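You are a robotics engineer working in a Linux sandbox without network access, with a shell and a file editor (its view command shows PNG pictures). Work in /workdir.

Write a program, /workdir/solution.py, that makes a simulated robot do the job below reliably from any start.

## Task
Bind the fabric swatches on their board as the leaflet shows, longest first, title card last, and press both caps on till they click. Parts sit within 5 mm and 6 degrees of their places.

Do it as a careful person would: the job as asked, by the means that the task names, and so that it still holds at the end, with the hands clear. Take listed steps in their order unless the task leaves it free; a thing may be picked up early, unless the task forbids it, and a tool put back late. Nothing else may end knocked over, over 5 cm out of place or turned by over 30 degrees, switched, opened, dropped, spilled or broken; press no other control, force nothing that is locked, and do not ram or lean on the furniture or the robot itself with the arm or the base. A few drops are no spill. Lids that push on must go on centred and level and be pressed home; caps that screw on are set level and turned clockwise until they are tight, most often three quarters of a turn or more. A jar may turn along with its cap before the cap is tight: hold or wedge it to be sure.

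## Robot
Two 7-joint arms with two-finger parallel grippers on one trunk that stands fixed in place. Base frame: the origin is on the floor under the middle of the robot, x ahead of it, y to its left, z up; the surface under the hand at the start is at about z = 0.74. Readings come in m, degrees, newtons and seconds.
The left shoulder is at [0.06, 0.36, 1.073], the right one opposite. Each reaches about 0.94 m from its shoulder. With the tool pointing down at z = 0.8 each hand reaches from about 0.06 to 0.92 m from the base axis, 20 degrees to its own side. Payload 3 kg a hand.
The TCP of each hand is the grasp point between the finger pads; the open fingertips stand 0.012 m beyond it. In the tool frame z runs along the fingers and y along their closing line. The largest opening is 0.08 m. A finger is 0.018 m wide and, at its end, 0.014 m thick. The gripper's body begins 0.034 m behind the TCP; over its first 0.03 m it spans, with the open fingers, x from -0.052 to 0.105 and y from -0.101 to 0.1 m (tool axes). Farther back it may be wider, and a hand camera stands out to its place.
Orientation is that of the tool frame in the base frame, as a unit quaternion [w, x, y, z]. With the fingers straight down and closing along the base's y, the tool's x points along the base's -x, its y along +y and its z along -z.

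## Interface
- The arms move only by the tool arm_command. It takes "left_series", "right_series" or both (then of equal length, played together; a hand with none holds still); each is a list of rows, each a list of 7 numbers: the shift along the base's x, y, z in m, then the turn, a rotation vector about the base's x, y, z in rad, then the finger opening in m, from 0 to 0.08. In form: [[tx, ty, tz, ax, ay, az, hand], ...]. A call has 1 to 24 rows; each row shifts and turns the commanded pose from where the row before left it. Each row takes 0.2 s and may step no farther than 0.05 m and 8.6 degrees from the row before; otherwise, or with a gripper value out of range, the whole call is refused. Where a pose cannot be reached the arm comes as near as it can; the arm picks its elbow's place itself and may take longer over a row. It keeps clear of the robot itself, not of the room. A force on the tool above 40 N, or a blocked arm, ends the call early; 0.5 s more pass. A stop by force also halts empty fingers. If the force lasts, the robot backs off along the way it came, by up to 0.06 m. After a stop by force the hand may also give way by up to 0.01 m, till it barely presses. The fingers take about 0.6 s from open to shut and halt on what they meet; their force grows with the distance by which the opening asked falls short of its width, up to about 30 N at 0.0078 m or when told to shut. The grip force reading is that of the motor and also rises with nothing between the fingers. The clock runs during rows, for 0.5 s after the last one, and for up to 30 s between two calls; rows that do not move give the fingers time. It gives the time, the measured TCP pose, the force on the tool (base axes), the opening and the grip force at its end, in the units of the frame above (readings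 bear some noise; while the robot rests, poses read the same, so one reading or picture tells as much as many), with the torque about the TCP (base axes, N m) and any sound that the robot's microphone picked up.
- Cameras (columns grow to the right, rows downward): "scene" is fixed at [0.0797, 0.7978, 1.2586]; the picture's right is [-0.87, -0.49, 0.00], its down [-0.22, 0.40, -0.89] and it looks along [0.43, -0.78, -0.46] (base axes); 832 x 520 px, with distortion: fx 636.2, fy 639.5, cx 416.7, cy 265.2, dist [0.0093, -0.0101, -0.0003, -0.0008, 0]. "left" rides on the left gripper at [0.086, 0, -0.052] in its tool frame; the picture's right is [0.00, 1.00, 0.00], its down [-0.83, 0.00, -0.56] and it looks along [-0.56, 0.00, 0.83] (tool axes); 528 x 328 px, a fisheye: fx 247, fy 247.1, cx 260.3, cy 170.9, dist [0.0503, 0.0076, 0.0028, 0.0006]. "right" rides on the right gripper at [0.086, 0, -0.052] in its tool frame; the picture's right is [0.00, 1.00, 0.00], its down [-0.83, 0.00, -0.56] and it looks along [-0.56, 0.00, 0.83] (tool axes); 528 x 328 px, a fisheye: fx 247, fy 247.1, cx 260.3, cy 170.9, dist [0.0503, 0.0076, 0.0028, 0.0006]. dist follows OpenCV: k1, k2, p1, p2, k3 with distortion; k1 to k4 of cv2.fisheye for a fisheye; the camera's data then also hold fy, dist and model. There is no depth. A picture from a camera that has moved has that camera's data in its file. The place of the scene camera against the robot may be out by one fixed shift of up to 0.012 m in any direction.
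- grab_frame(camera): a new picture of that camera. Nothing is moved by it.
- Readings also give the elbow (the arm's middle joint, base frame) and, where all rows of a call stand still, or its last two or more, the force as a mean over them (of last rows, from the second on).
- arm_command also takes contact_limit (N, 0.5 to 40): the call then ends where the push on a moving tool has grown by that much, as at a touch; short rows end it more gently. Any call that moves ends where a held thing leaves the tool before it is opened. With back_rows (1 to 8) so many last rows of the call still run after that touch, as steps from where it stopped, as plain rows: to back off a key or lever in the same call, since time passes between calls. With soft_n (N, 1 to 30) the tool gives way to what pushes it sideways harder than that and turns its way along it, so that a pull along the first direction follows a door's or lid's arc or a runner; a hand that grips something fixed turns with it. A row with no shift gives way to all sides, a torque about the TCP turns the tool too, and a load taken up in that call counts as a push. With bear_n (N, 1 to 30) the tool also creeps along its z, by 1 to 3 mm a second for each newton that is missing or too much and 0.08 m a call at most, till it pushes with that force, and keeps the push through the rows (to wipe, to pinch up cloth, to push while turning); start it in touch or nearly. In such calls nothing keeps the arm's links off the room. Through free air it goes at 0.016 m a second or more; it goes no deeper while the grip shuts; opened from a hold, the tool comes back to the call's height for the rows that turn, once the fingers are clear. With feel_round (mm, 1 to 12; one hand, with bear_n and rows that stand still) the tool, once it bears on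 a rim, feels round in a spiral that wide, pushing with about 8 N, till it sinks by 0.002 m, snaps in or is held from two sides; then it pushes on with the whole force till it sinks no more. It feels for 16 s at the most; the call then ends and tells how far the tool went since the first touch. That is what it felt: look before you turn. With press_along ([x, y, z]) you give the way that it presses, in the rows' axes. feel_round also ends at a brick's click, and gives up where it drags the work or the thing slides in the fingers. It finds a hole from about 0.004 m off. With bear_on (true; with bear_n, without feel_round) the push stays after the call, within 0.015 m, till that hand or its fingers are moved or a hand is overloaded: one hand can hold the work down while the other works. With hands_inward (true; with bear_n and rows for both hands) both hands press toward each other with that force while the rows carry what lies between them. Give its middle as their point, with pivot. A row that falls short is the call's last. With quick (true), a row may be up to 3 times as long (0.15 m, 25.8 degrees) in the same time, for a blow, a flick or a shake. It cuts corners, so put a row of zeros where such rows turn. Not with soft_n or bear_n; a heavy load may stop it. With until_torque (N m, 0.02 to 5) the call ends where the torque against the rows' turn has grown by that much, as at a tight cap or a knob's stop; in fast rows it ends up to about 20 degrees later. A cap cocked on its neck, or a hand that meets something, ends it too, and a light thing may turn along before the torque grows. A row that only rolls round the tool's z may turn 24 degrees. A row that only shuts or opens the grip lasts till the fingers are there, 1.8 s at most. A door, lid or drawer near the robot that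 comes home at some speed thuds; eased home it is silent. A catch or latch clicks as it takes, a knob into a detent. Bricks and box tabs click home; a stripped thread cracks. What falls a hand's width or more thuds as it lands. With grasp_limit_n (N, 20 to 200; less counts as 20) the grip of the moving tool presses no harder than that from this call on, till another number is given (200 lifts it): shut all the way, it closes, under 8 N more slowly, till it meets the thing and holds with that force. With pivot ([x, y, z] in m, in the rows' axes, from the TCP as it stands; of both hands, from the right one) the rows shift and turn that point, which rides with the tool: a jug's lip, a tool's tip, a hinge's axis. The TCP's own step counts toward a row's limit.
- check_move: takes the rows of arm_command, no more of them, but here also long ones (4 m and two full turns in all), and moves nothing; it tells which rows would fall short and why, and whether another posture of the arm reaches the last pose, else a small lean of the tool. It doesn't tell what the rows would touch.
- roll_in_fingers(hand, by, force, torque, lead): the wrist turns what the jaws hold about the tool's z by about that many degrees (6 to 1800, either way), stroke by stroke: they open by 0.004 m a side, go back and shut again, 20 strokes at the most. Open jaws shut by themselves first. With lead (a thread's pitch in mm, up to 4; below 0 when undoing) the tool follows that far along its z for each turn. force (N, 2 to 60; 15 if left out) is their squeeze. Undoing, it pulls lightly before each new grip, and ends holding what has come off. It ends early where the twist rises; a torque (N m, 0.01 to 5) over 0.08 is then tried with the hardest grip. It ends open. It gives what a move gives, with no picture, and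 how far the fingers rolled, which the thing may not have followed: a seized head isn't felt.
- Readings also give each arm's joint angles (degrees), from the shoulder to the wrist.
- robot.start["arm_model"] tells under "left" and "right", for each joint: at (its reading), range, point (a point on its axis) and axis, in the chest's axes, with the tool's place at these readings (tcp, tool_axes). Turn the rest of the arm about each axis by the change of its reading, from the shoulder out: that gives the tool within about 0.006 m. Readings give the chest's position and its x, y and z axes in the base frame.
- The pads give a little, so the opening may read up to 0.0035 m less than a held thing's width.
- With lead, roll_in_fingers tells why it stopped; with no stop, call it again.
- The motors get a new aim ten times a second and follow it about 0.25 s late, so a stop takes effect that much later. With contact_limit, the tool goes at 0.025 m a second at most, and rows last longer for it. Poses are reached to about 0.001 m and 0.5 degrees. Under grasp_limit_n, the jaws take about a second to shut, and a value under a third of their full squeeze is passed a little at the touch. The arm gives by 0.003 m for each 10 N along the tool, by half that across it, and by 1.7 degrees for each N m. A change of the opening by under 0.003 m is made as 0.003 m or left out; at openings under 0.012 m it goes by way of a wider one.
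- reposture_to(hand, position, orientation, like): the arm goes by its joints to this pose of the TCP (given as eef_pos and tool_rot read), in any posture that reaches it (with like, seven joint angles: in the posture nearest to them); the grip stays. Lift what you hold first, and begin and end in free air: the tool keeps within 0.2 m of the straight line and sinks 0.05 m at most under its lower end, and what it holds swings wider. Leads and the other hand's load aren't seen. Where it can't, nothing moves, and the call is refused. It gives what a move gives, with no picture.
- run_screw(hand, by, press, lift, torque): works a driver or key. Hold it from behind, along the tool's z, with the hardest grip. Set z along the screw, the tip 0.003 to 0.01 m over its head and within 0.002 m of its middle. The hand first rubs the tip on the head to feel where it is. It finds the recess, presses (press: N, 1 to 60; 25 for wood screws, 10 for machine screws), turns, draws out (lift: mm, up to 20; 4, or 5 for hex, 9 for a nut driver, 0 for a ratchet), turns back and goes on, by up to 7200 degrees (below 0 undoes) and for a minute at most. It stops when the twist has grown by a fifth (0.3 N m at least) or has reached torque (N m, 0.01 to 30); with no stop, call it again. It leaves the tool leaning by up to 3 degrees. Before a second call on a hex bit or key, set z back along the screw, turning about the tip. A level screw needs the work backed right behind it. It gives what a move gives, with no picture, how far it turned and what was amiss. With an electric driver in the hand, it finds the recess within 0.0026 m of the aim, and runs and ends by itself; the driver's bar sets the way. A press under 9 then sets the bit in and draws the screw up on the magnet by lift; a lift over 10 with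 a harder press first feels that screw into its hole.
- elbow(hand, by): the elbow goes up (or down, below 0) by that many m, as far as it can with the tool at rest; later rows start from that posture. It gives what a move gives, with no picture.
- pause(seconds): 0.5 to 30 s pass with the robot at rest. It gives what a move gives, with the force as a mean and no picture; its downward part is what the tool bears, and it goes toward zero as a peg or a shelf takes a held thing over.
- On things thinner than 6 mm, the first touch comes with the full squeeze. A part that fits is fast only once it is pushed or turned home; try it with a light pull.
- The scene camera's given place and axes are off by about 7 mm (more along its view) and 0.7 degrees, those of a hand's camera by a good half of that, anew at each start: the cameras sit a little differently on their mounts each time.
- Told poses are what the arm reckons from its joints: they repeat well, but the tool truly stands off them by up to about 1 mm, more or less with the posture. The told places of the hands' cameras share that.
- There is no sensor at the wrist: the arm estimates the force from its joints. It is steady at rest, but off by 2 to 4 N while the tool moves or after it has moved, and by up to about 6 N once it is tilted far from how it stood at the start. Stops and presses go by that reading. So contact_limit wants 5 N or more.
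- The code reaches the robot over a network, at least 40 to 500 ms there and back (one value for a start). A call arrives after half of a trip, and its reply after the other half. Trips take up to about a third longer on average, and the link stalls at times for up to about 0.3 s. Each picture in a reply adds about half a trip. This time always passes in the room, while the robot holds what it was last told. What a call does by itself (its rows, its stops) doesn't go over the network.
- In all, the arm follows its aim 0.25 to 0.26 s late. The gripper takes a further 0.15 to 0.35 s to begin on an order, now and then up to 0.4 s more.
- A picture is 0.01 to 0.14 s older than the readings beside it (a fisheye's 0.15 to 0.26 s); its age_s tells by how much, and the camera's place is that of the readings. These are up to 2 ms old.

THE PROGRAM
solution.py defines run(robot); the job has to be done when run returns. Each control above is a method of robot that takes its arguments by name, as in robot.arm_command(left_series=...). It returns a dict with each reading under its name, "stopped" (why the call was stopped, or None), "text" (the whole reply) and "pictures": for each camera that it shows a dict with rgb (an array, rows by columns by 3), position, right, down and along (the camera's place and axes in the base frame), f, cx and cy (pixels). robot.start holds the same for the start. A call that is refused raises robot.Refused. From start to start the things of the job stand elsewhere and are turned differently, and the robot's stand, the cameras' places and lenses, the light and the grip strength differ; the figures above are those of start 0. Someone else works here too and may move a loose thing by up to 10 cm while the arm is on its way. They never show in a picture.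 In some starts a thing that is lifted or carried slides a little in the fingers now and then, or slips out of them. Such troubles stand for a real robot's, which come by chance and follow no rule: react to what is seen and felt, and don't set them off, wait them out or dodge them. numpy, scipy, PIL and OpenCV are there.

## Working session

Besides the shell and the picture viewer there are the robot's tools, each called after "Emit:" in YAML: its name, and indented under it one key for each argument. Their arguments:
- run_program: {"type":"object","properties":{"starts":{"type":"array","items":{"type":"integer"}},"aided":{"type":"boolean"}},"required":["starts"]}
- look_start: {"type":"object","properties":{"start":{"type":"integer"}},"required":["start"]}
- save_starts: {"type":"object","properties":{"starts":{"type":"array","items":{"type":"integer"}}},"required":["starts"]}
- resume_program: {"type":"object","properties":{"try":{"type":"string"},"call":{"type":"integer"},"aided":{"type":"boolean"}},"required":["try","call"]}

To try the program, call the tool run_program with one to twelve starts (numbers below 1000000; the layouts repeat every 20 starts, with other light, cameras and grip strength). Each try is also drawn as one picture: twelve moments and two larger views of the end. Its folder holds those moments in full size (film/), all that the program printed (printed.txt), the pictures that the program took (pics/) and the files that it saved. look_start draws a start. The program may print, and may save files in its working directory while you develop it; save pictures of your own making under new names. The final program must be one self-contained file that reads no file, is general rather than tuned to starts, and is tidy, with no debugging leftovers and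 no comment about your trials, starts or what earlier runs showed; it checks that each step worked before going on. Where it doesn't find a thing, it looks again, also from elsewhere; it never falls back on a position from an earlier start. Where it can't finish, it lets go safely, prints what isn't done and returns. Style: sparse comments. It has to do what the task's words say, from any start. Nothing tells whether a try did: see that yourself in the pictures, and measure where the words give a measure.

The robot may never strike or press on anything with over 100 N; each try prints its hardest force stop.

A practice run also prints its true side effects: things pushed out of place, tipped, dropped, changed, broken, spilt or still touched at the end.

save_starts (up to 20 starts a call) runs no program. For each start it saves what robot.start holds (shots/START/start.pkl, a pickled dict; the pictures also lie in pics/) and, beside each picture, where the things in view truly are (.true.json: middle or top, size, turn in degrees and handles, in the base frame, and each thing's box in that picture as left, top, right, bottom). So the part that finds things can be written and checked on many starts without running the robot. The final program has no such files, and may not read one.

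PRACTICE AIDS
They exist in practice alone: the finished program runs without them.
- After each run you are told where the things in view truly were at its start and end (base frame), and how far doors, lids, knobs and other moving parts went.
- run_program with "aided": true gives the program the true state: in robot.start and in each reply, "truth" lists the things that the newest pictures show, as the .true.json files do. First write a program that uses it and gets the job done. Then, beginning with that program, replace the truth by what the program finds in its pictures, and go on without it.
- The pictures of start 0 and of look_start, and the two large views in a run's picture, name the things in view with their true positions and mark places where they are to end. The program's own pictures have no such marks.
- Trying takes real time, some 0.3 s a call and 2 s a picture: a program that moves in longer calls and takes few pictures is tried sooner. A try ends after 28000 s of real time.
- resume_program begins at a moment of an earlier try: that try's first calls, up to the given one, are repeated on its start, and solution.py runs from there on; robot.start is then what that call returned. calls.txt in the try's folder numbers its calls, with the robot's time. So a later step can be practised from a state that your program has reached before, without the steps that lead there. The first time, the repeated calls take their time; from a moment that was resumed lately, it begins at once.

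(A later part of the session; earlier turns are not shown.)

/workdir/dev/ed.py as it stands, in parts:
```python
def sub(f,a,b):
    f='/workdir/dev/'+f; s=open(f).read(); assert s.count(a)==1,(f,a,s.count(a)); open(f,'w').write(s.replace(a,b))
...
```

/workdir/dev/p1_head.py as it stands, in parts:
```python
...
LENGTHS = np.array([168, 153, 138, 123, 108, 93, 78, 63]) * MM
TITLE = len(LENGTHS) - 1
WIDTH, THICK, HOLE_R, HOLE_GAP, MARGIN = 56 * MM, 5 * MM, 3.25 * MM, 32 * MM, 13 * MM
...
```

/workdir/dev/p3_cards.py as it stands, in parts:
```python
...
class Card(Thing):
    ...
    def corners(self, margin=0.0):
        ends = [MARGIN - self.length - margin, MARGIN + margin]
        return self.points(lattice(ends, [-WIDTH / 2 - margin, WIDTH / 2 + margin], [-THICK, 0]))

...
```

```bash
cd /workdir/dev; sed -n 301,600p p7_job.py; cat mk.sh ed.py dbg.py inject.py
```

```text
                return False
            card = scene.card
            if not card.lies_like(planned):
                return False
            tcp, axes = held.tool_pose(card.place, card.axes)
            tcp[2] += max(0, landing((tcp, axes), (opening, opening), NOTHING) + GAP)
            if not (hand.lower(tcp, axes) if last else hand.move(tcp + 0.028 * UP, axes, contact_limit=9)):
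                break
        else:
            if hand.grasp(card, 20):
                hand.rise()
                return True
        hand.rise()
        self.seek_card(planned.place)
        return False

    def regard_card(self, hand):
        """A new picture, by which the hold on the card is updated; also tells whether the card sat still."""
        view = hand.look()
        if not hand.held:
            return view, False
        last = hand.load
        best = fit_card(view, last, level=False)
        if best.support < 0.75:
            for pitch in (0, -8, 8, -18, 18, -30, 30):
                for slide in lattice([0, -4 * MM, 4 * MM, -9 * MM, 9 * MM], [0], [0, -4 * MM]):
                    swing = spin(last.axes[:, 1] * np.radians(pitch))
                    guess = last.moved(hand.tcp + swing @ (last.points(slide) - hand.tcp), swing @ last.axes)
                    best = max(best, fit_card(view, guess, level=False), key=lambda card: card.support)
                if best.support > 0.85:
                    break
        best = best if best.support > 0.55 else last
        hand.held = best.held_by(*hand.pose)
        return view.without(best.corners(1.5 * MM)), np.linalg.norm(best.place - last.place) < 0.9 * MM

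    def thread_card(self, hand):
        """Lowers the held card over the posts and lets go; it stays in the hand if that can't be done."""
        scene = self.scene
        self.regard_card(hand)
        for _ in range(6):
            if not hand.held or self.threading(hand, hand.held, scene.obstacles())[0] == np.inf:
                return
            hand.travel(*self.board_poses(hand.held)[0])
            view, _ = self.regard_card(hand)
            if not self.board_is_there(hand, view):
                continue
            for _ in range(3):
                tcp, axes = self.board_poses(hand.held)[1]
                there = hand.move(tcp + 3 * MM * UP, axes) and hand.held and hand.settle(tcp, axes)
                view, steady = self.regard_card(hand)
                if steady or not there or not hand.held:
                    break
            z = self.threading(hand, hand.held, scene.obstacles())[1] if there and steady else None
            if not z or rim_match(view, scene.board, scene.bound) < -0.2:
                continue
            touched = not hand.move(at_height(hand.tcp, z), step=5 * MM, contact_limit=7)
            view, _ = self.regard_card(hand)
            if hand.held and hand.load.place[2] < POST_TOP + 1.5 * MM and rim_match(view, scene.board, scene.bound) > -0.2:
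                if touched:
                    hand.move(hand.tcp + MM * UP)
                hand.set_grip(0.068)
            hand.rise(tcp[2] + 0.01)

    def board_is_there(self, hand, view):
        """Whether the loaded hand's picture shows the board where it was expected; it is sought if it doesn't show."""
        old = self.scene.board
        if not hand.held or self.scene.note_board(view):
            return bool(hand.held)
        if self.scene.board is old:
            self.seek_board(hand)
        return False

    def bind_card(self):
        scene, index, misses = self.scene, self.scene.bound, 0
        for self.setbacks in range(TRIES):
            plan = self.plan_card() if misses < 4 else None
            misses += 1
            if not plan:
                misses = 0
                self.seek_card(self.shove(scene.card) if self.setbacks else scene.card.place)
            elif self.pick_card(*plan):
                hand, misses = plan[0], 0
                self.thread_card(hand)
                self.put_down(hand)
                hand.grip, near = 0.068, hand.released.place
                views = (self.look_at(scene.board.place, CARRY - 0.01, slant, hand) for slant in (15, -10))
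                if apart(near, scene.board.place) > 0.05 or not any(scene.note_card_home(view) for view in views):
                    self.seek_card(near)
            if scene.bound > index:
                return
        raise Stuck(f"card {index + 1} could not be put on the posts")

    # ------------------------------------------------------------ caps

    def seek_caps(self, near):
        scene, views = self.scene, self.views_around(near)
        while len(scene.caps) < 2 - scene.capped and (view := next(views, None)):
            scene.note_caps(view)
        if not scene.caps:
            raise Stuck("a cap was not found")

    def examine_cap(self, cap):
        """Looks at a cap from three places to see where and how it lies; None if it isn't there."""
        scene, hand = self.scene, self.hands[int(cap.place[1] < 0)]
        views = [self.look_at(cap.place)]
        for aside in (1, -1):
            views.append(self.look_at(cap.place + hand.axes @ [0.02, 0.055 * aside, 0] * [1, 1, 0], hand=hand))
        scene.note_caps(views[0])
        cap = min(scene.caps, key=lambda other: apart(other.place, cap.place), default=None)
        if cap is None or not all(view.sees(cap.place) for view in views):
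            return None
        scene.caps.remove(cap)
        cap = best_cap(views, fit_cap(views, cap).place)
        if cap.support < 0.5:
            return None
        scene.caps.append(cap)
        return cap

    def capping(self, hand, lean):
        """The cost and the tool axes of the best way to put a cap on the next post at that lean."""
        scene = self.scene
        around, tip = scene.obstacles(posts=[1 - scene.capped]), scene.board.tips[scene.capped]

        def judge(axes):
            tcp = at_height(tip, CAP_HOME - CAP_H / 2 + finger_depth(axes) + 1.6 * MM)
            cost = strain(hand.slack((tcp, axes), self.post_lookouts(hand, axes)[0]))
            return (cost + sum(penalty * (landing((tcp, axes), (0.014, opening), around) > 0)
                               for opening, penalty in ((0.025, 20), (0.034, 2))) if cost < np.inf else cost), axes

        bearing = heading(tip - hand.shoulder)
        cost, axes = self.cheapest([(abs(roll - 30) / 300, posture(bearing + roll * hand.side, lean)) for roll in range(-30, 300, 10)], judge)
        return (cost, axes) if cost < 20 else (np.inf, None)

    def post_lookouts(self, hand, axes):
        """Poses from which a hand that holds a cap sees both posts from one side, the better one first."""
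        tcp, _ = hand.lookout(self.scene.board.place, axes, CARRY - 5 * MM, 22 - lean_of(axes))
        return sorted(((tcp + aside * axes[:, 1] * [1, 1, 0], axes) for aside in (0.04, -0.04)), key=lambda pose: -min(hand.slack(pose), 0.04))

    def plan_cap(self, cap):
        """The hand, its pose and its opening for the cap; an overturned one is taken so that leaning the hand rights it."""
        around, dome = self.scene.obstacles(but=cap), cap.axes[:, 2]

        def judge(hand, axes, opening):
            tcp = cap.place + (finger_depth(axes) - CAP_H / 2 + 1.6 * MM) * UP
            cost = strain(hand.slack((tcp, axes), (at_height(tcp, CARRY), axes)))
            lift = max(0, landing((tcp, axes), (0.015, opening + 4 * MM), around) + GAP) if cost < np.inf else 1
            return (cost + lift / MM, (hand, tcp + lift * UP - cap.place, axes, opening)) if lift < 4.5 * MM else (np.inf, None)

        ways = []
        for hand in self.hands:
            if dome[2] > 0.9:
                for lean in (5, 14, 23, 32, -5, -14):
                    cost = abs(lean - 5) / 25 + min(self.capping(hand, lean)[0], DETOUR)
                    ways += [(cost, hand, yaw, lean) for yaw in range(0, 360, 10)]
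            elif dome[2] < -0.9:
                ways += [(0, hand, yaw, 40) for yaw in range(0, 360, 10)]
            else:
                for lean in (-26, -18, -10, 5, 18, 31, 39, 47):
                    costs = (lean + 26) / 10, DETOUR, (47 - lean) / 10, DETOUR
                    ways += [(cost, hand, heading(dome) + 90 * i, lean) for i, cost in enumerate(costs)]
        return self.cheapest([(cost + tight + 0.5 - hand.side * cap.place[1]
                               + abs(hand.side * (hand.winding(posture(yaw, 0)) - heading(cap.place - hand.shoulder)) - 30) / 300,
                               hand, posture(yaw, lean), opening)
                              for cost, hand, yaw, lean in ways for tight, opening in ((0, 0.034), (1, 0.024))], judge)[1]

    def pick_cap(self, cap, hand, offset, axes, opening):
        """Takes the cap, unless it has been moved."""
        self.make_room(hand)
        hand.grip = opening
        if not hand.travel(*hand.drawn_in(*hand.lookout(cap.place, axes, CARRY, 8))):
            return False
        views = [hand.look()]
        seen = fit_cap(views, cap)
        if seen.support < 0.45:
            return False
        tcp = seen.place + offset
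        if not (hand.move(at_height(tcp, hand.tcp[2]), axes) and hand.move(tcp + 0.025 * UP, contact_limit=9)):
            return False
        views.append(hand.look())
        seen = fit_cap(views, seen)
        if seen.support < 0.45:
            return False
        base = TABLE + CAP_H / 2 if seen.place[2] < TABLE + CAP_H / 2 + 2.5 * MM else seen.place[2]
        if hand.lower(at_height(seen.place, base) + offset, axes) and hand.grasp(seen, 25):
            # The fingers have centred the cap sideways; its apparent height is set so that this picture agrees lengthwise.
            view = hand.look()
            gripped = fit_cap([view], seen)
            ray, ahead = gripped.place - view.place, turn(hand.winding(axes))[:, 0]
            shift = np.clip((seen.place - gripped.place) @ ahead, -1.5 * MM, 1.5 * MM)
            hand.held = gripped.moved(gripped.place + ray * shift / min(ray @ ahead, -0.05)).held_by(*hand.pose)
            self.scene.caps.remove(cap)
        hand.rise()
        return hand.grip == 0

    def regard_cap(self, hand):
        """A new picture, by which the hold on the cap is updated; also tells whether the cap sat still."""
        view = hand.look()
        if not hand.held:
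            return view, False
        last = hand.load
        best = max((fit_cap([view], last.moved(last.place - sunk * MM * UP)) for sunk in (0, 3, 6)), key=lambda cap: cap.support)
        place = view.hit(view.project(best.place), last.place[2])
        sight = (last.place - view.place) / np.linalg.norm(last.place - view.place)
        if best.support < 0.35 or np.linalg.norm(np.cross(place - last.place, sight)) < 1.1 * MM:
            return view, True
        away = (last.place - view.place) * [1, 1, 0]
        outward = (place - last.place) @ away / (away @ away)
        if outward * np.linalg.norm(away) < -1.3 * MM:
            place = place - outward * away + outward * (view.place[2] - last.place[2]) * UP
        hand.held = last.moved(place).held_by(*hand.pose)
        return view, False

    def set_cap(self, hand):
        """Sets the held cap on the next post, presses it till it clicks and lets go; tells whether it is on."""
        scene, lean, misses = self.scene, lean_of(hand.axes), 0
        guesses = np.vstack([[0, 0, 0], 2 * MM * circle(6)[[0, 3, 1, 4, 2, 5]]])
        for attempt in range(10):
            axes = self.capping(hand, lean)[1]
            if not hand.held or axes is None or misses == len(guesses):
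                break
            hand.travel(*hand.drawn_in(*self.post_lookouts(hand, axes)[(attempt - misses) // 2 % 2]))
            view, _ = self.regard_cap(hand)
            if not self.board_is_there(hand, view):
                continue
            aim = scene.board.tips[scene.capped] + (CAP_H / 2 + 3 * MM) * UP + turn(hand.winding(axes)) @ guesses[misses]
            for _ in range(3):
                tcp = aim - axes @ hand.held.place
                there = hand.move(tcp + 3 * MM * UP, axes) and hand.held and hand.settle(tcp, axes)
                view, steady = self.regard_cap(hand)
                if steady or not there or not hand.held:
                    break
            if not there or not steady or rim_match(view, scene.board, scene.bound) < -0.2:
                continue
            hand.heard = ""
            hand.move(hand.tcp + (CAP_HOME + 4 * MM - aim[2]) * UP, step=3 * MM, contact_limit=7)
            if hand.held and hand.load.place[2] < CAP_HOME + 6.5 * MM:
                return self.press_cap(hand)
            misses += 1
        return False

    def press_cap(self, hand):
        scene = self.scene
        for force in (14, 22, 30):
            hand.move(hand.tcp - 0.014 * UP, step=3 * MM, contact_limit=force)
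            clicked = "snap" in hand.heard or "click" in hand.heard
            if clicked or not hand.stopped or not hand.held:
                break
        hand.set_grip(0.025)
        post = scene.board.tips[scene.capped]
        view = self.look_at(post, slant=15, hand=hand)
        covered = shows_cap(view, post[None])[0] and not find_board(view, scene.bound, scene.capped)
        if covered and not clicked:
            print("A cap sits on its post and was pressed hard, but no click was heard.")
        return clicked or covered

    def fit_cap_on(self):
        scene = self.scene
        near = scene.board.place
        for self.setbacks in range(TRIES):
            self.seek_caps(near)
            choice = sorted(scene.caps, key=lambda cap: apart(cap.place, scene.board.place))
            cap = self.examine_cap(choice[self.setbacks // 6 % len(choice)])
            if not cap:
                continue
            plan = self.plan_cap(cap)
            if not plan:
                near = self.shove(cap)
                scene.caps.remove(cap)
            elif self.pick_cap(cap, *plan):
                hand = plan[0]
                if cap.tilt < 20 and self.set_cap(hand):
                    scene.capped += 1
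                    return
                self.put_down(hand)
                near = hand.released.place
        raise Stuck("a cap could not be put on its post")

    def finish(self, refusal):
        """Lays down what is still held and takes both hands out of the way."""
        for hand in sorted(self.hands, key=lambda hand: hand.held is None):
            try:
                self.put_down(hand)
                hand.park()
            except refusal as reason:
                print(f"The {hand.name} hand could not be parked: {reason}")


def run(robot):
    job = Job(robot)
    try:
        job.survey()
        while job.scene.bound < len(LENGTHS):
            job.bind_card()
        while job.scene.capped < 2:
            job.fit_cap_on()
        print("Done: all cards are bound and both caps are on.")
    except (Stuck, robot.Refused) as trouble:
        print(f"Not done: {trouble}; {job.scene.bound} of 8 cards and {job.scene.capped} of 2 caps are on.")
    finally:
        job.finish(robot.Refused)
#!/bin/bash
# mk.sh extra files...: builds solution.py from the parts plus extras
cd /workdir/dev; cat p[0-9]_*.py "$@" > ../solution.py
def sub(f,a,b):
    f='/workdir/dev/'+f; s=open(f).read(); assert s.count(a)==1,(f,a,s.count(a)); open(f,'w').write(s.replace(a,b))
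def cut(f,a,b,new):
    f='/workdir/dev/'+f; s=open(f).read(); i=s.index(a); j=s.index(b,i) if b else len(s); open(f,'w').write(s[:i]+new+s[j:])


import pickle
def log(*a):
    print(*[np.round(x,4) if isinstance(x,(np.ndarray,float)) else x for x in a],file=open('log.txt','a'))
_play=Hand.play
def play(self,rows,**o):
    r=_play(self,rows,**o); L=self.reply; h=self.name
    snd=[l for l in L['text'].split('\n') if l.startswith('heard')]
    st=(L['stopped'] or '').split('): ')[-1][:45]
    log('  play',h[0],len(rows),o or '','->',L[h+'_eef_pos'],'hd %.0f ln %.0f'%(self.winding(self.axes),lean_of(self.axes)),'F',L[h+'_wrist_force'],'op',L[h+'_opening'],'t',L['t'],st and 'STOP '+st,snd or '',[l[:160] for l in L['text'].split('\n') if 'out of reach' in l] or '')
    return r
Hand.play=play
COUNT=[0]; TRUTH=[None]
def look(self,name=''):
    r=self.robot.grab_frame(camera=self.name); self._listen(r)
    d={k:v for k,v in self.reply.items() if k!='pictures'}
    d['pic']=r['pictures'][self.name]; d['cam']=self.name; d['truth']=TRUTH[0]=r.get('truth'); d['error']=self.camera.error.copy(); d['gain']=self.camera.gain.copy()
    f='v%03d%s.pkl'%(COUNT[0],name); COUNT[0]+=1
    pickle.dump(d,open(f,'wb')); log('  look',f)
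    v=View(d['pic'],self.camera,self.tcp,self.axes,self.opening); v.truth=d['truth']; v.name=f
    return v
Hand.look=look
def trace(cls,name,show=None):
    f=getattr(cls,name)
    def g(self,*a,**k):
        r=f(self,*a,**k)
        log(name.upper(),show(self,r,*a,**k) if show else r)
        return r
    setattr(cls,name,g)
def r1(x): return np.round(np.asarray(x,float),1).tolist()
def showheld(h):
    if not h: return None
    return 'pos %s lean %.1f roll %.1f yaw %.1f'%(r1(-h.place@h.axes*1000),lean_of(h.axes.T),np.degrees(h.axes[1,2]),np.degrees(h.axes[1,0]))
def showcard(c):
    s='DOWN '*int(c.face_down)+'at %s yaw %.0f pitch %.0f roll %.0f sup %.2f'%(r1(c.place*1000),c.yaw,elevation(c.axes[:,0]),elevation(c.axes[:,1]),c.support)
    for t in TRUTH[0] or []:
        if t['name'] in('fabric swatch','title card') and abs(t['size'][1]-c.length)<0.003:
            s+=' | err %s true tilt %d'%(r1((c.points([MARGIN-c.length/2,0,-THICK/2])-t['centre'])*1000),t['tilt'])
    return s
def showcap(c):
    if not c: return None
    s='at %s dome %.0f/%.0f sup %.2f'%(r1(c.place*1000),heading(c.axes[:,2]),c.tilt,c.support)
    T=[t for t in TRUTH[0] or [] if 'cap' in t['name']]
    if T:
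        t=min(T,key=lambda t:apart(t['centre'],c.place)); s+=' | err %s true tilt %d yaw %d'%(r1((c.place-t['centre'])*1000),t['tilt'],t['yaw'])
    return s
trace(Job,'calibrate',lambda s,r,h,v,a:(h.name,bool(r),np.round(np.degrees(h.camera.error[:3]),2).tolist(),r1(h.camera.error[3:]*1000)))
trace(Job,'plan_card',lambda s,r:'%d %s %s'%(s.scene.bound,r and '%s %s op %s'%(r[0].name,showheld(r[1]),r[2]),showcard(s.scene.card)))
trace(Job,'regard_card',lambda s,r,h:showheld(h.held))
trace(Job,'pick_card'); trace(Job,'thread_card',lambda s,r,h:'HELD' if h.held else ''); trace(Scene,'note_card_home')
trace(Job,'seek_card',lambda s,r,n:s.scene.bound<8 and showcard(s.scene.card)); trace(Job,'seek_board'); trace(Job,'shove')
_pd=Job.put_down
def put_down(self,hand):
    if hand.held: log('PUT_DOWN')
    return _pd(self,hand)
Job.put_down=put_down
_park=Hand.park
def park(self,straighten=False):
    if straighten: log('STRAIGHTEN',self.name)
    return _park(self,straighten)
Hand.park=park
_fb=find_board
def find_board(v,c,k=False,known=None):
    b=_fb(v,c,k,known); log('  board',b and (r1(b.place*1000),r1(b.yaw),r1(apart(*b.tips)*1000),r1(rim_match(v,b,c)))); return b
trace(Job,'examine_cap',lambda s,r,c:showcap(r))
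trace(Job,'plan_cap',lambda s,r,c:r and '%s hd %.0f lean %.0f op %s off %s'%(r[0].name,r[0].winding(r[2]),lean_of(r[2]),r[3],r1(r[1]*1000)))
trace(Job,'pick_cap')
trace(Job,'regard_cap',lambda s,r,h:h.held and r1(h.axes@h.held.place@turn(h.winding(h.axes))*1000))
trace(Job,'set_cap'); trace(Job,'press_cap')
_run=run
def run(robot):
    import traceback
    try: _run(robot)
    except Exception:
        log(traceback.format_exc()); raise


CHANCE=0.7
_rng=[None]; _doom={'at':None,'n':{}}
_grasp=Hand.grasp
def grasp(self,thing,force):
    r=_grasp(self,thing,force)
    if _rng[0] is None: _rng[0]=np.random.default_rng(int(abs(np.asarray(self.robot.start['pictures']['left']['rgb'],float).sum())))
    key=getattr(thing,'length','cap'); n=_doom['n'].get(key,0); _doom['at']=None
    if r and _rng[0].random()<(0.75 if key=='cap' else CHANCE) and n<(3 if key=='cap' else 1):
        _doom['n'][key]=n+1; _doom['at']=_rng[0].random(); _doom['calls']=0
    return r
Hand.grasp=grasp
_play2=Hand.play
def play2(self,rows,**o):
    if self.held and _doom['at'] is not None and not o:
        _doom['calls']+=1; u=_doom['at']
        if (_doom['calls']==1 and u<0.12) or (_doom['calls']==2 and u<0.92) or _doom['calls']==3:
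            k=int(len(rows)*(_rng[0].random()*0.6 if _doom['calls']==1 else _rng[0].random())); _doom['at']=None
            w=self.held.width+0.012
            if k>20: _play2(self,rows[:k-3]); rows=rows[k-3:]; k=3
            rows=[list(r) for r in rows[:k+3]]+self.still(2)
            for r in rows[k:]: r[6]=w
            log('INJECTED DROP'); h=self.held; self.held=None
            _play2(self,rows); self.stopped='left the tool'; self.held=h; self._lose()
            return False
    return _play2(self,rows,**o)
Hand.play=play2
FLIP=0.2
_bind=Job.bind_card
def bind_card(self):
    scene=self.scene; card=scene.card
    if _rng[0] is not None and _rng[0].random()<FLIP*(2 if card.title else 1):
        log('INJECTED FLIP')
        card.face_down=True; self.setbacks=0
        plan=self.plan_card()
        if plan:
            hand,held,opening=plan
            self.make_room(hand); hand.grip=opening
            tcp,axes=held.tool_pose(card.place,card.axes)
            hand.travel(at_height(tcp,0.83),axes); hand.move(tcp+0.028*UP); hand.lower(tcp,axes); _grasp(hand,card,20); hand.rise()
            _doom['at']=None; _doom['n'][card.length]=1
            self.put_down(hand); self.seek_card(hand.released.place)
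        else: card.face_down=False
    return _bind(self)
Job.bind_card=bind_card
```

```bash
cd /workdir/dev; python - <<'E'
from ed import *
sub('p3_cards.py','''        ends = [MARGIN - self.length - margin, MARGIN + margin]''','''        ends = [MARGIN - (self.length or LENGTHS[TITLE]) - margin, MARGIN + margin]''')
E
./mk.sh; cat /tmp/t11.py; echo ----; cat /tmp/t8.py; echo ----; cat /tmp/t4.py; cat util.py
```

```text
import sys; sys.path.insert(0,'/workdir/dev')
from util import *
import re
T=[np.array(t) for t in ((-.2,.17),(.37,.06),(-.11,-.15),(.13,-.57),(.01,.01),(.36,-.45),(.15,.23),(-.42,0))]
n=0
for f in sorted(glob.glob('/workdir/runs/022_start*/v*.pkl')):
    d=pickle.load(open(f,'rb'))
    D=[t for t in d['truth'] or [] if t['name'] in('fabric swatch','title card') and t['tilt']>150 and t['centre'][2]<0.77 and apart(t['centre'],d['pic']['position'])<0.1]
    if not D: continue
    n+=1
    if n%3: continue
    v=lv(f); t=D[0]
    C=[c for c in find_cards(v,T) if apart(c.points([MARGIN-t['size'][1]/2,0,0]),t['centre'])<0.02]
    print(f[-16:-4],t['tilt'],[(bool(c.face_down),round(c.tilt),round(c.support,2),round(c.place[2]*1000,1)) for c in C],end=' | ')
----
import sys; sys.path.insert(0,'/workdir/dev')
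from util import *
import random
T=[np.array(t) for t in ((-.2,.17),(.37,.06),(-.11,-.15),(.13,-.57),(.01,.01),(.36,-.45),(.15,.23),(-.42,0))]
random.seed(1)
fs=glob.glob('/workdir/runs/01[5-7]_start*/v*.pkl'); random.shuffle(fs)
n=0
for f in sorted(glob.glob('/workdir/runs/021_start0/v*.pkl'))[19:]+[f'/workdir/runs/019_start12/v{n}.pkl' for n in range(99,109)]+fs[:int(sys.argv[1])]:
    try: v=lv(f)
    except Exception: continue
    if not np.any(v.camera.error) or not v.truth: continue
    C=find_cards(v,T); n+=len(C)
    D=[(np.round(c.place,3).tolist(),round(c.yaw),round(c.tilt),round(c.support,2),c.title,round(c.grain*1000,1)) for c in C if c.face_down]
    if D or '021_' in f or '019_' in f: print(f[-22:],len(C),D)
print(n)
----
import sys,re; sys.path.insert(0,'/workdir/dev')
from util import *
TINT=[np.array(t) for t in [(-.2,.17),(.37,.06),(-.11,-.15),(.13,-.57),(.01,.01),(.36,-.45),(.15,.23),(-.42,0)]]
N=0
for r in sorted(glob.glob('/workdir/runs/01[567]_start*')):
    L=open(r+'/log.txt').read().split('\n'); n=0
    for i,l in enumerate(L):
        if 'HOME' in l and 'True' in l and n<8:
            f=[x for x in L[i-3:i] if 'look' in x]
            if not f: continue
            v=lv(r+'/'+f[-1].split()[1]); 
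            b=[t for t in v.truth if t['name']=='swatch board'][0]
            y=b['yaw']+90; F=turn(y); mid=np.array(b['centre'])+F[:,0]*(BOARD_L/2-BOARD_END)
            sc=Scene(); sc.board=Board(mid+F[:,1]*0.016,mid-F[:,1]*0.016,MM); sc.tints=TINT; sc.bound=n
            sc.cards=[Card(np.zeros(3),turn(0),LENGTHS[k],k==7) for k in range(8)]
            ok=sc.note_card_home(v); N+=1
            home=at_height(sc.board.place,stack_top(n+1))
            c=Card(home,turn(sc.board.yaw),LENGTHS[n],n==7)
            w=v.without(*sc.board.posts(home[2]))
            if n==4:
                o=[]
                for d in (0,15.5,20):
                    P=c.points(lattice((np.arange(-25,-14)+d)*MM,np.arange(-25,26)*MM)).reshape(11,51,3); o.append(np.percentile(light_spots(w.colour(P))[w.sees(P)],90))
                P=c.points(lattice((np.arange(-25,-14))*MM,np.arange(-25,26)*MM)); q=np.percentile(w.colour(P)[w.sees(P)],(3,50)); print('%.2f'%(q[0]/q[1]),end=' ')
            fake=[starts_in_place(w,c.moved(c.points([d*MM,0,0])),TINT[n]) for d in (15.5,20)]
            if not ok: 
                print(r[-11:],f[-1],n,ok,fake,round(read_fabric(v,c),2),starts_in_place(w,c,TINT[n]), sc.note_cards(v), sc.card.place if sc.bound<8 else '')
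            n+=1
print(N)
import sys,glob,pickle,os,json,time
import numpy as np
sys.path.insert(0,'/workdir/dev')
from mont import mont
src=''.join(open(f).read() for f in sorted(glob.glob('/workdir/dev/p[0-9]_*.py')))
open('/tmp/sol.py','w').write(src)
sys.path.insert(0,'/tmp')
from sol import *
def loadview(f,cam):
    d=pickle.load(open(f,'rb')); h=d['cam']; q=d[h+'_tool_rot']
    v=View(d['pic'],cam,np.array(d[h+'_eef_pos']),Rotation.from_quat([q[1],q[2],q[3],q[0]]).as_matrix(),d[h+'_opening'])
    v.truth=d.get('truth'); v.name=f
    return v
def truth(s):
    seen={}
    for c in ['scene','left','right']:
        for t in json.load(open(f'/workdir/shots/{s%20}/pics/000_{c}.true.json'))['things']:
            seen[(t['name'],tuple(t['centre']))]=t
    return list(seen.values())
def tcards(T):
    o=[]
    for t in T:
        if t['name'] in('fabric swatch','title card'):
            L=t['size'][1];y=t['yaw']+90
            o.append((L,np.array(t['centre'])+turn(y)[:,0]*(L/2-0.013),y))
    return o
SURV=[r for r in sorted(glob.glob('/workdir/runs/00[67]_start*')) if not r.endswith('start4')]
def lv(f):
    d=pickle.load(open(f,'rb')); c=Camera(); c.error=d['error']
    c.gain=d['gain'] if 'gain' in d else (np.exp(np.median(d['casts'],0)).astype(np.float32) if d['casts'] else np.ones(3,np.float32))
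    v=loadview(f,c); v.data=d; return v
def zoom(v,centre,pts=(),half=40,k=6,gamma=0.7):
    c=np.round(v.project(np.array(centre))).astype(int)
    im=np.pad(v.rgb,((half,half),(half,half),(0,0)))[c[1]:c[1]+2*half,c[0]:c[0]+2*half]
    im=cv2.resize((255*(im/255)**gamma).astype(np.uint8),None,fx=k,fy=k,interpolation=cv2.INTER_CUBIC)
    for P,col in zip(pts,[(255,0,0),(0,255,0),(0,0,255)]):
        for q in (v.project(np.array(P))-c+half+0.5)*k-0.5: cv2.circle(im,tuple(np.round(q).astype(int)),1,col,-1)
    return im
```

```bash
cd /workdir; time python /tmp/t11.py 2>&1 | tail -40
```

```text
_start0/v057 180 [(True, 0, 1.0, np.float64(744.3))] | _start0/v083 180 [(True, 0, 1.0, np.float64(744.7))] | _start0/v086 180 [(True, 0, 0.96, np.float64(744.4))] | _start0/v089 180 [(True, 0, 0.91, np.float64(744.1))] | _start0/v092 180 [(True, 0, 1.0, np.float64(744.7))] | _start0/v095 180 [(True, 0, 0.96, np.float64(743.8))] | _start0/v098 180 [(True, 0, 0.91, np.float64(744.4))] | _start0/v101 180 [] | _start0/v104 180 [(True, 0, 0.96, np.float64(744.0))] | _start0/v107 180 [(True, 0, 0.88, np.float64(744.5))] | _start0/v110 180 [] | _start0/v113 180 [(True, 0, 0.8, np.float64(743.9))] | _start0/v116 180 [(True, 0, 0.91, np.float64(744.2))] | _start0/v119 180 [(True, 0, 0.88, np.float64(745.0))] | _start0/v122 180 [(True, 0, 0.93, np.float64(744.1))] | _start0/v125 180 [(True, 0, 0.86, np.float64(744.4))] | _start0/v128 180 [(True, 0, 0.86, np.float64(743.9))] | _start0/v131 180 [(True, 0, 0.88, np.float64(744.7))] | start34/v040 180 [(True, 0, 0.88, np.float64(745.6))] | start34/v043 180 [(True, 0, 1.0, np.float64(744.6))] | start34/v046 180 [] | start34/v089 180 [(True, 0, 0.9, np.float64(745.0))] | start34/v092 180 [(True, 0, 0.95, np.float64(744.7))] | start34/v095 180 [(True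, 0, 0.88, np.float64(745.4))] | start34/v098 180 [(True, 0, 0.95, np.float64(744.4))] | start34/v101 180 [(True, 0, 0.89, np.float64(745.0))] | start34/v104 180 [(True, 0, 0.89, np.float64(745.0))] | start34/v107 180 [(True, 0, 0.96, np.float64(745.1))] | start34/v110 180 [(True, 0, 1.0, np.float64(746.4))] | _start7/v112 180 [(True, 0, 1.0, np.float64(745.2))] | _start7/v115 180 [(True, 0, 1.0, np.float64(745.9))] | _start7/v119 180 [(True, 0, 0.98, np.float64(745.3))] | _start7/v122 180 [(True, 0, 0.97, np.float64(745.4))] | 
real	0m10.113s
user	0m9.985s
sys	0m0.465s
```

```bash
cd /workdir; (time python /tmp/t8.py 200 2>&1 | tail -50) & (time python /tmp/t4.py 2>&1 | tail -20); wait
```

```text
0.95 0.87 0.96 0.84 0.91 0.86 0.81 0.95 0.90 0.96 0.96 0.82 0.93 0.92 0.79 0.96 0.95 0.90 /017_start1   look v027.pkl 1 False [np.False_, np.False_] 0.22 False True [ 7.28885562e-01 -2.72484753e-04  7.62000000e-01]
0.88 0.93 0.96 0.91 0.94 0.85 196
ns/021_start0/v019.pkl 0 []
ns/021_start0/v020.pkl 3 [([0.401, -0.015, 0.744], -150, 0, 0.96, np.False_, 1.0), ([0.556, 0.184, 0.794], -137, 19, 0.79, np.False_, 1.3)]
ns/021_start0/v021.pkl 1 [([0.401, -0.014, 0.744], -150, 0, 1.0, np.False_, 0.7)]
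ns/021_start0/v022.pkl 2 []
ns/021_start0/v023.pkl 1 []
ns/021_start0/v024.pkl 1 []
ns/021_start0/v025.pkl 0 []
ns/021_start0/v026.pkl 5 [([0.397, -0.014, 0.742], -150, 0, 1.0, np.False_, 1.3), ([0.563, -0.022, 0.744], -130, 0, 1.0, np.False_, 0.9)]
ns/021_start0/v027.pkl 1 [([0.563, -0.022, 0.745], -130, 0, 1.0, np.False_, 0.7)]
ns/021_start0/v028.pkl 4 []
ns/021_start0/v029.pkl 4 []
ns/021_start0/v030.pkl 3 []
ns/021_start0/v031.pkl 0 []
ns/021_start0/v032.pkl 1 [([0.502, -0.257, 0.745], -165, 0, 1.0, np.True_, 0.9)]
ns/021_start0/v033.pkl 1 [([0.501, -0.257, 0.745], -165, 0, 1.0, np.True_, 0.7)]
s/019_start12/v100.pkl 1 [([0.691, -0.172, 0.746], 81, 0, 0.91, np.True_, 0.9)]
s/019_start12/v101.pkl 1 [([0.692, -0.171, 0.75], 81, 12, 1.0, np.True_, 0.6)]
s/019_start12/v102.pkl 1 [([0.692, -0.172, 0.751], 81, 9, 1.0, np.True_, 0.6)]
s/019_start12/v103.pkl 1 [([0.692, -0.172, 0.751], 81, 9, 1.0, np.True_, 0.5)]
s/019_start12/v104.pkl 0 []
s/019_start12/v105.pkl 1 [([0.564, -0.134, 0.745], 171, 0, 1.0, np.True_, 0.9)]
s/019_start12/v106.pkl 1 [([0.564, -0.134, 0.745], 171, 0, 1.0, np.True_, 0.6)]
s/019_start12/v107.pkl 1 [([0.564, -0.133, 0.744], 171, 0, 1.0, np.True_, 0.6)]
s/019_start12/v108.pkl 1 [([0.564, -0.133, 0.745], 171, 0, 1.0, np.True_, 0.4)]
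s/016_start14/v027.pkl 2 [([0.656, 0.024, 0.758], 16, 8, 0.79, np.False_, 0.5)]
193
real	0m11.002s
user	0m9.861s
sys	0m0.872s

real	0m43.313s
user	0m42.152s
sys	0m1.631s
```

```bash
cd /workdir; python /tmp/m1.py 2 runs/016_start14/v027 runs/021_start0/v020 runs/017_start1/v027 runs/016_start14/v026 2>&1 | tail -3; cat /tmp/m1.py; grep -n -B8 -A6 v027 runs/016_start14/log.txt | cut -c1-200
```

```text
    d=pickle.load(open(f,'rb')); c=Camera(); c.error=d['error']
                  ~~~~^^^^^^^^
FileNotFoundError: [Errno 2] No such file or directory: '/workdir/runs/runs/016_start14/v027.pkl'
import sys; sys.path.insert(0,'/workdir/dev')
from util import *
fs=sys.argv[2:]
ims=[(255*(lv(f'/workdir/runs/{f}.pkl').rgb/255)**0.8).astype(np.uint8) for f in fs]
n=int(sys.argv[1]); mont(ims,n,{1:2,2:1.4,3:1}[n],'/tmp/m.png')
100-  board ([655.3, 23.5, 802.0], 16.0, 32.4, 0.8)
101-  play l 2 {} -> [0.6221, 0.0151, 0.8152] hd 16.8 F [-1.2, -0.4, 0.8] T [-0.06, 0.0, 0.0] op 0.0555 20.7 t 112.8    [24, 37, 8, 108, -44, 29, -95]
102-  play l 1 {} -> [0.621, 0.014, 0.8112] hd 16.8 F [-0.5, -0.2, 0.8] T [-0.07, 0.11, 0.0] op 0.0555 21.1 t 113.8    [24, 38, 8, 108, -44, 29, -95]
103-  play l 1 {} -> [0.6219, 0.0147, 0.8116] hd 16.8 F [-0.1, -0.5, 0.9] T [-0.05, 0.1, 0.04] op 0.0555 20.8 t 114.7    [24, 38, 8, 108, -44, 29, -95]
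104-  play l 1 {} -> [0.6219, 0.0146, 0.8115] hd 16.8 F [-0.2, -0.4, 0.9] T [-0.05, 0.07, 0.03] op 0.0555 20.7 t 115.7    [24, 38, 8, 108, -44, 29, -95]
105-  play l 1 {} -> [0.6216, 0.0131, 0.8112] hd 16.8 F [-0.4, -1.4, 0.5] T [0.0, 0.04, 0.14] op 0.0555 20.9 t 116.7    [24, 38, 8, 108, -44, 29, -95]
106-  play l 1 {} -> [0.6211, 0.0142, 0.8113] hd 16.8 F [-0.5, -1.2, 1.2] T [0.07, 0.03, 0.12] op 0.0555 21.1 t 117.6    [24, 38, 8, 108, -44, 29, -95]
107-  play l 1 {} -> [0.6218, 0.0146, 0.8111] hd 16.8 F [-0.3, 0.1, 0.8] T [-0.02, 0.02, 0.11] op 0.0555 20.7 t 118.6    [24, 38, 8, 108, -44, 29, -95]
108:  look v027.pkl
109-REGARD ('pos', [-34.8, 0.7, 1.3], 'lean 19.1', 'roll -0.5', 'yaw 0.7')
110-  play l 9 {'contact_limit': 7} -> [0.6216, 0.0146, 0.7738] hd 16.8 F [-1.2, -0.3, 1.5] T [-0.11, -0.04, 0.07] op 0.0555 20.4 t 121.5    [26, 43, 6, 106, -46, 26, -92]
111-  look v028.pkl
112-REGARD ('pos', [-34.6, 0.9, 1.6], 'lean 20.0', 'roll -0.5', 'yaw 0.8')
113-  play l 4 {} -> [0.6216, 0.0146, 0.7739] hd 16.8 F [-1.2, -0.4, 1.7] T [-0.09, -0.05, 0.07] op 0.0685 0.1 t 123.9    [26, 43, 6, 106, -46, 26, -92]
114-THREAD_CARD True
```

```bash
cd /workdir; python /tmp/m1.py 2 016_start14/v027 021_start0/v020 017_start1/v027 016_start14/v026 2>&1 | tail -3
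```

```text
(no output)
```

View /tmp/m.png

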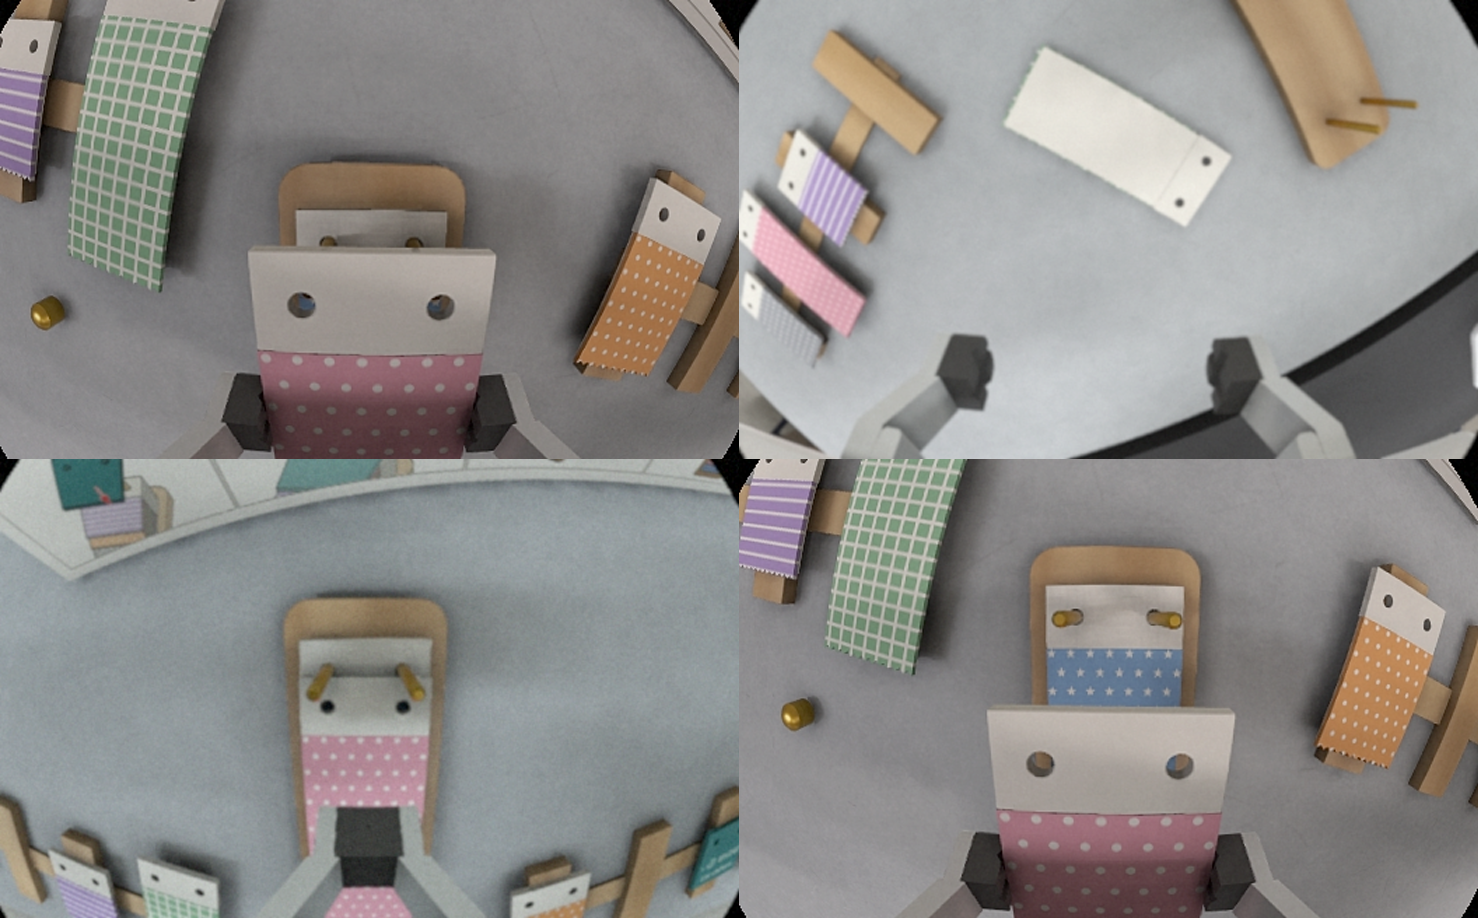

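```bash
cd /workdir/dev; ./mk.sh dbg.py inject.py; mkdir -p ../keep/v4; cp p*.py ../keep/v4/
```

```text
(no output)
```

Emit:
run_program:
  starts: [0,7,16,9]
  aided: true

```text
start 0: the program ran to its end; ended at 1641 s after 964 calls; force stops 0; side effects: none; picture: runs/023_start0/film.png
truly, at the start (base frame, m): swatch board middle [0.463, -0.126, 0.771], turned 93.0 degrees; fabric swatch middle [0.673, -0.177, 0.753], turned -84.0 degrees; fabric swatch middle [0.514, 0.301, 0.753], turned -72.0 degrees; fabric swatch middle [0.568, 0.135, 0.753], turned -72.0 degrees; fabric swatch middle [0.69, -0.35, 0.753], turned -84.0 degrees; fabric swatch middle [0.487, 0.383, 0.753], turned -72.0 degrees; fabric swatch middle [0.664, -0.09, 0.753], turned -84.0 degrees; fabric swatch middle [0.541, 0.218, 0.753], turned -72.0 degrees; title card middle [0.682, -0.263, 0.753], turned -84.0 degrees; brass cap middle [0.696, 0.055, 0.748], turned -76.0 degrees; brass cap middle [0.69, 0.004, 0.748], turned -61.0 degrees; card rest middle [0.528, 0.259, 0.745], turned -72.0 degrees; card rest middle [0.677, -0.22, 0.745], turned -84.0 degrees; swatch leaflet middle [0.869, 0.092, 0.873], turned -91.0 degrees
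truly, at the end (base frame, m): swatch board middle [0.461, -0.096, 0.771], turned 77.0 degrees; fabric swatch middle [0.464, -0.097, 0.754], turned 77.0 degrees; fabric swatch middle [0.457, -0.095, 0.759], turned 77.0 degrees; fabric swatch middle [0.45, -0.095, 0.764], turned 76.0 degrees; fabric swatch middle [0.443, -0.091, 0.769], turned 77.0 degrees; fabric swatch middle [0.435, -0.09, 0.774], turned 77.0 degrees; fabric swatch middle [0.427, -0.088, 0.779], turned 77.0 degrees; fabric swatch middle [0.421, -0.087, 0.784], turned 76.0 degrees; title card middle [0.413, -0.085, 0.789], turned 76.0 degrees; brass cap middle [0.392, -0.096, 0.8], turned -163.0 degrees; brass cap middle [0.399, -0.065, 0.8], turned 140.0 degrees; card rest middle [0.528, 0.259, 0.745], turned -72.0 degrees; card rest middle [0.678, -0.22, 0.745], turned -84.0 degrees; mitten pack middle [0.59, -0.78, 0.748], turned -4.0 degrees; folded bib middle [0.45, -0.78, 0.748], turned 3.0 degrees
Done: all cards are bound and both caps are on.

start 7: the program ran to its end; ended at 1095 s after 442 calls; force stops 4, the hardest at 40 N; side effects: none; picture: runs/023_start7/film.png
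truly, at the start (base frame, m): swatch board middle [0.625, 0.07, 0.771], turned -93.0 degrees; fabric swatch middle [0.656, -0.175, 0.753], turned -80.0 degrees; fabric swatch middle [0.644, 0.35, 0.753], turned -103.0 degrees; fabric swatch middle [0.603, 0.181, 0.753], turned -103.0 degrees; fabric swatch middle [0.686, -0.346, 0.753], turned -80.0 degrees; fabric swatch middle [0.664, 0.435, 0.753], turned -103.0 degrees; fabric swatch middle [0.641, -0.089, 0.753], turned -80.0 degrees; fabric swatch middle [0.624, 0.265, 0.753], turned -103.0 degrees; title card middle [0.671, -0.261, 0.753], turned -80.0 degrees; brass cap middle [0.42, -0.003, 0.748], turned -173.0 degrees; brass cap middle [0.611, 0.001, 0.748], turned 154.0 degrees; card rest middle [0.663, -0.218, 0.745], turned -80.0 degrees; card rest middle [0.634, 0.308, 0.745], turned -103.0 degrees; swatch leaflet middle [0.88, 0.083, 0.873], turned -96.0 degrees
truly, at the end (base frame, m): swatch board middle [0.659, 0.073, 0.771], turned -93.0 degrees; fabric swatch middle [0.655, 0.074, 0.754], turned -93.0 degrees; fabric swatch middle [0.663, 0.072, 0.759], turned -93.0 degrees; fabric swatch middle [0.671, 0.072, 0.764], turned -93.0 degrees; fabric swatch middle [0.705, -0.005, 0.742], turned -85.0 degrees; fabric swatch middle [0.664, 0.435, 0.753], turned -103.0 degrees; fabric swatch middle [0.633, -0.068, 0.751], turned -86.0 degrees; fabric swatch middle [0.623, 0.265, 0.753], turned -104.0 degrees; title card middle [0.671, -0.261, 0.753], turned -80.0 degrees; brass cap middle [0.42, -0.003, 0.748], turned -173.0 degrees; brass cap middle [0.602, 0.005, 0.748], turned 163.0 degrees; card rest middle [0.634, 0.308, 0.745], turned -103.0 degrees; card rest middle [0.663, -0.218, 0.745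], turned -80.0 degrees; mitten pack middle [0.59, -0.73, 0.748], turned -4.0 degrees; folded bib middle [0.45, -0.73, 0.748], turned 3.0 degrees; teal mailer left inner wall middle [0.488, -0.836, 0.741], turned to 0.0 degrees (shut 90.0, open 0.0)
truly, parts that move: teal mailer left inner wall turns from 90 (shut) to 0 (open) degrees: 0 at the start, 0 to 0 on the way, 0 at the end
Not done: card 4 could not be put on the posts; 3 of 8 cards and 0 of 2 caps are on.

start 16: the program ran to its end; ended at 513 s after 275 calls; force stops 0; side effects: none; picture: runs/023_start16/film.png
truly, at the start (base frame, m): swatch board middle [0.715, 0.006, 0.771], turned -90.0 degrees; fabric swatch middle [0.606, -0.2, 0.753], turned -81.0 degrees; fabric swatch middle [0.596, 0.276, 0.753], turned -71.0 degrees; fabric swatch middle [0.652, 0.111, 0.753], turned -71.0 degrees; fabric swatch middle [0.633, -0.372, 0.753], turned -81.0 degrees; fabric swatch middle [0.568, 0.359, 0.753], turned -71.0 degrees; fabric swatch middle [0.592, -0.114, 0.753], turned -81.0 degrees; fabric swatch middle [0.624, 0.194, 0.753], turned -71.0 degrees; title card middle [0.62, -0.286, 0.753], turned -81.0 degrees; brass cap middle [0.56, -0.04, 0.748], turned 34.0 degrees; brass cap middle [0.772, -0.108, 0.748], turned 118.0 degrees; card rest middle [0.61, 0.235, 0.745], turned -71.0 degrees; card rest middle [0.613, -0.243, 0.745], turned -81.0 degrees
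truly, at the end (base frame, m): swatch board middle [0.72, 0.008, 0.771], turned -89.0 degrees; fabric swatch middle [0.717, 0.009, 0.754], turned -89.0 degrees; fabric swatch middle [0.724, 0.009, 0.759], turned -89.0 degrees; fabric swatch middle [0.732, 0.009, 0.764], turned -89.0 degrees; fabric swatch middle [0.84, -0.053, 0.742], turned -88.0 degrees; fabric swatch middle [0.568, 0.359, 0.753], turned -71.0 degrees; fabric swatch middle [0.589, -0.107, 0.753], turned -85.0 degrees; fabric swatch middle [0.624, 0.194, 0.753], turned -71.0 degrees; title card middle [0.62, -0.286, 0.753], turned -81.0 degrees; brass cap middle [0.56, -0.04, 0.748], turned 34.0 degrees; brass cap middle [0.688, -0.122, 0.748], turned 119.0 degrees; card rest middle [0.613, -0.243, 0.745], turned -81.0 degrees; card rest middle [0.61, 0.235, 0.745], turned -71.0 degrees; folded bib middle [0.55, -0.78, 0.748], turned 3.0 degrees; mitten pack middle [0.69, -0.78, 0.748], turned -4.0 degrees
Not done: a part lies out of reach; 3 of 8 cards and 0 of 2 caps are on.

start 9: the program ran to its end; ended at 1340 s after 704 calls; force stops 0; side effects: none; picture: runs/023_start9/film.png
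truly, at the start (base frame, m): swatch board middle [0.718, 0.018, 0.771], turned -91.0 degrees; fabric swatch middle [0.671, -0.168, 0.753], turned -89.0 degrees; fabric swatch middle [0.673, 0.326, 0.753], turned -74.0 degrees; fabric swatch middle [0.722, 0.159, 0.753], turned -74.0 degrees; fabric swatch middle [0.672, -0.342, 0.753], turned -89.0 degrees; fabric swatch middle [0.648, 0.41, 0.753], turned -74.0 degrees; fabric swatch middle [0.67, -0.081, 0.753], turned -89.0 degrees; fabric swatch middle [0.697, 0.243, 0.753], turned -74.0 degrees; title card middle [0.672, -0.255, 0.753], turned -89.0 degrees; brass cap middle [0.812, -0.086, 0.748], turned 92.0 degrees; brass cap middle [0.542, -0.152, 0.748], turned 167.0 degrees; card rest middle [0.671, -0.211, 0.745], turned -89.0 degrees; card rest middle [0.685, 0.285, 0.745], turned -74.0 degrees
truly, at the end (base frame, m): swatch board middle [0.719, 0.018, 0.771], turned -91.0 degrees; fabric swatch middle [0.716, 0.019, 0.754], turned -91.0 degrees; fabric swatch middle [0.723, 0.018, 0.759], turned -90.0 degrees; fabric swatch middle [0.731, 0.018, 0.764], turned -91.0 degrees; fabric swatch middle [0.738, 0.018, 0.769], turned -91.0 degrees; fabric swatch middle [0.746, 0.017, 0.774], turned -91.0 degrees; fabric swatch middle [0.753, 0.018, 0.779], turned -91.0 degrees; fabric swatch middle [0.761, 0.018, 0.784], turned -91.0 degrees; title card middle [0.769, 0.018, 0.789], turned -91.0 degrees; brass cap middle [0.787, 0.033, 0.8], turned 90.0 degrees; brass cap middle [0.787, 0.001, 0.8], turned 110.0 degrees; card rest middle [0.685, 0.285, 0.745], turned -74.0 degrees; card rest middle [0.671, -0.215, 0.745], turned -90.0 degrees; folded bib middle [0.55, -0.78, 0.748], turned 3.0 degrees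; mitten pack middle [0.69, -0.78, 0.748], turned -4.0 degrees
Done: all cards are bound and both caps are on.
```

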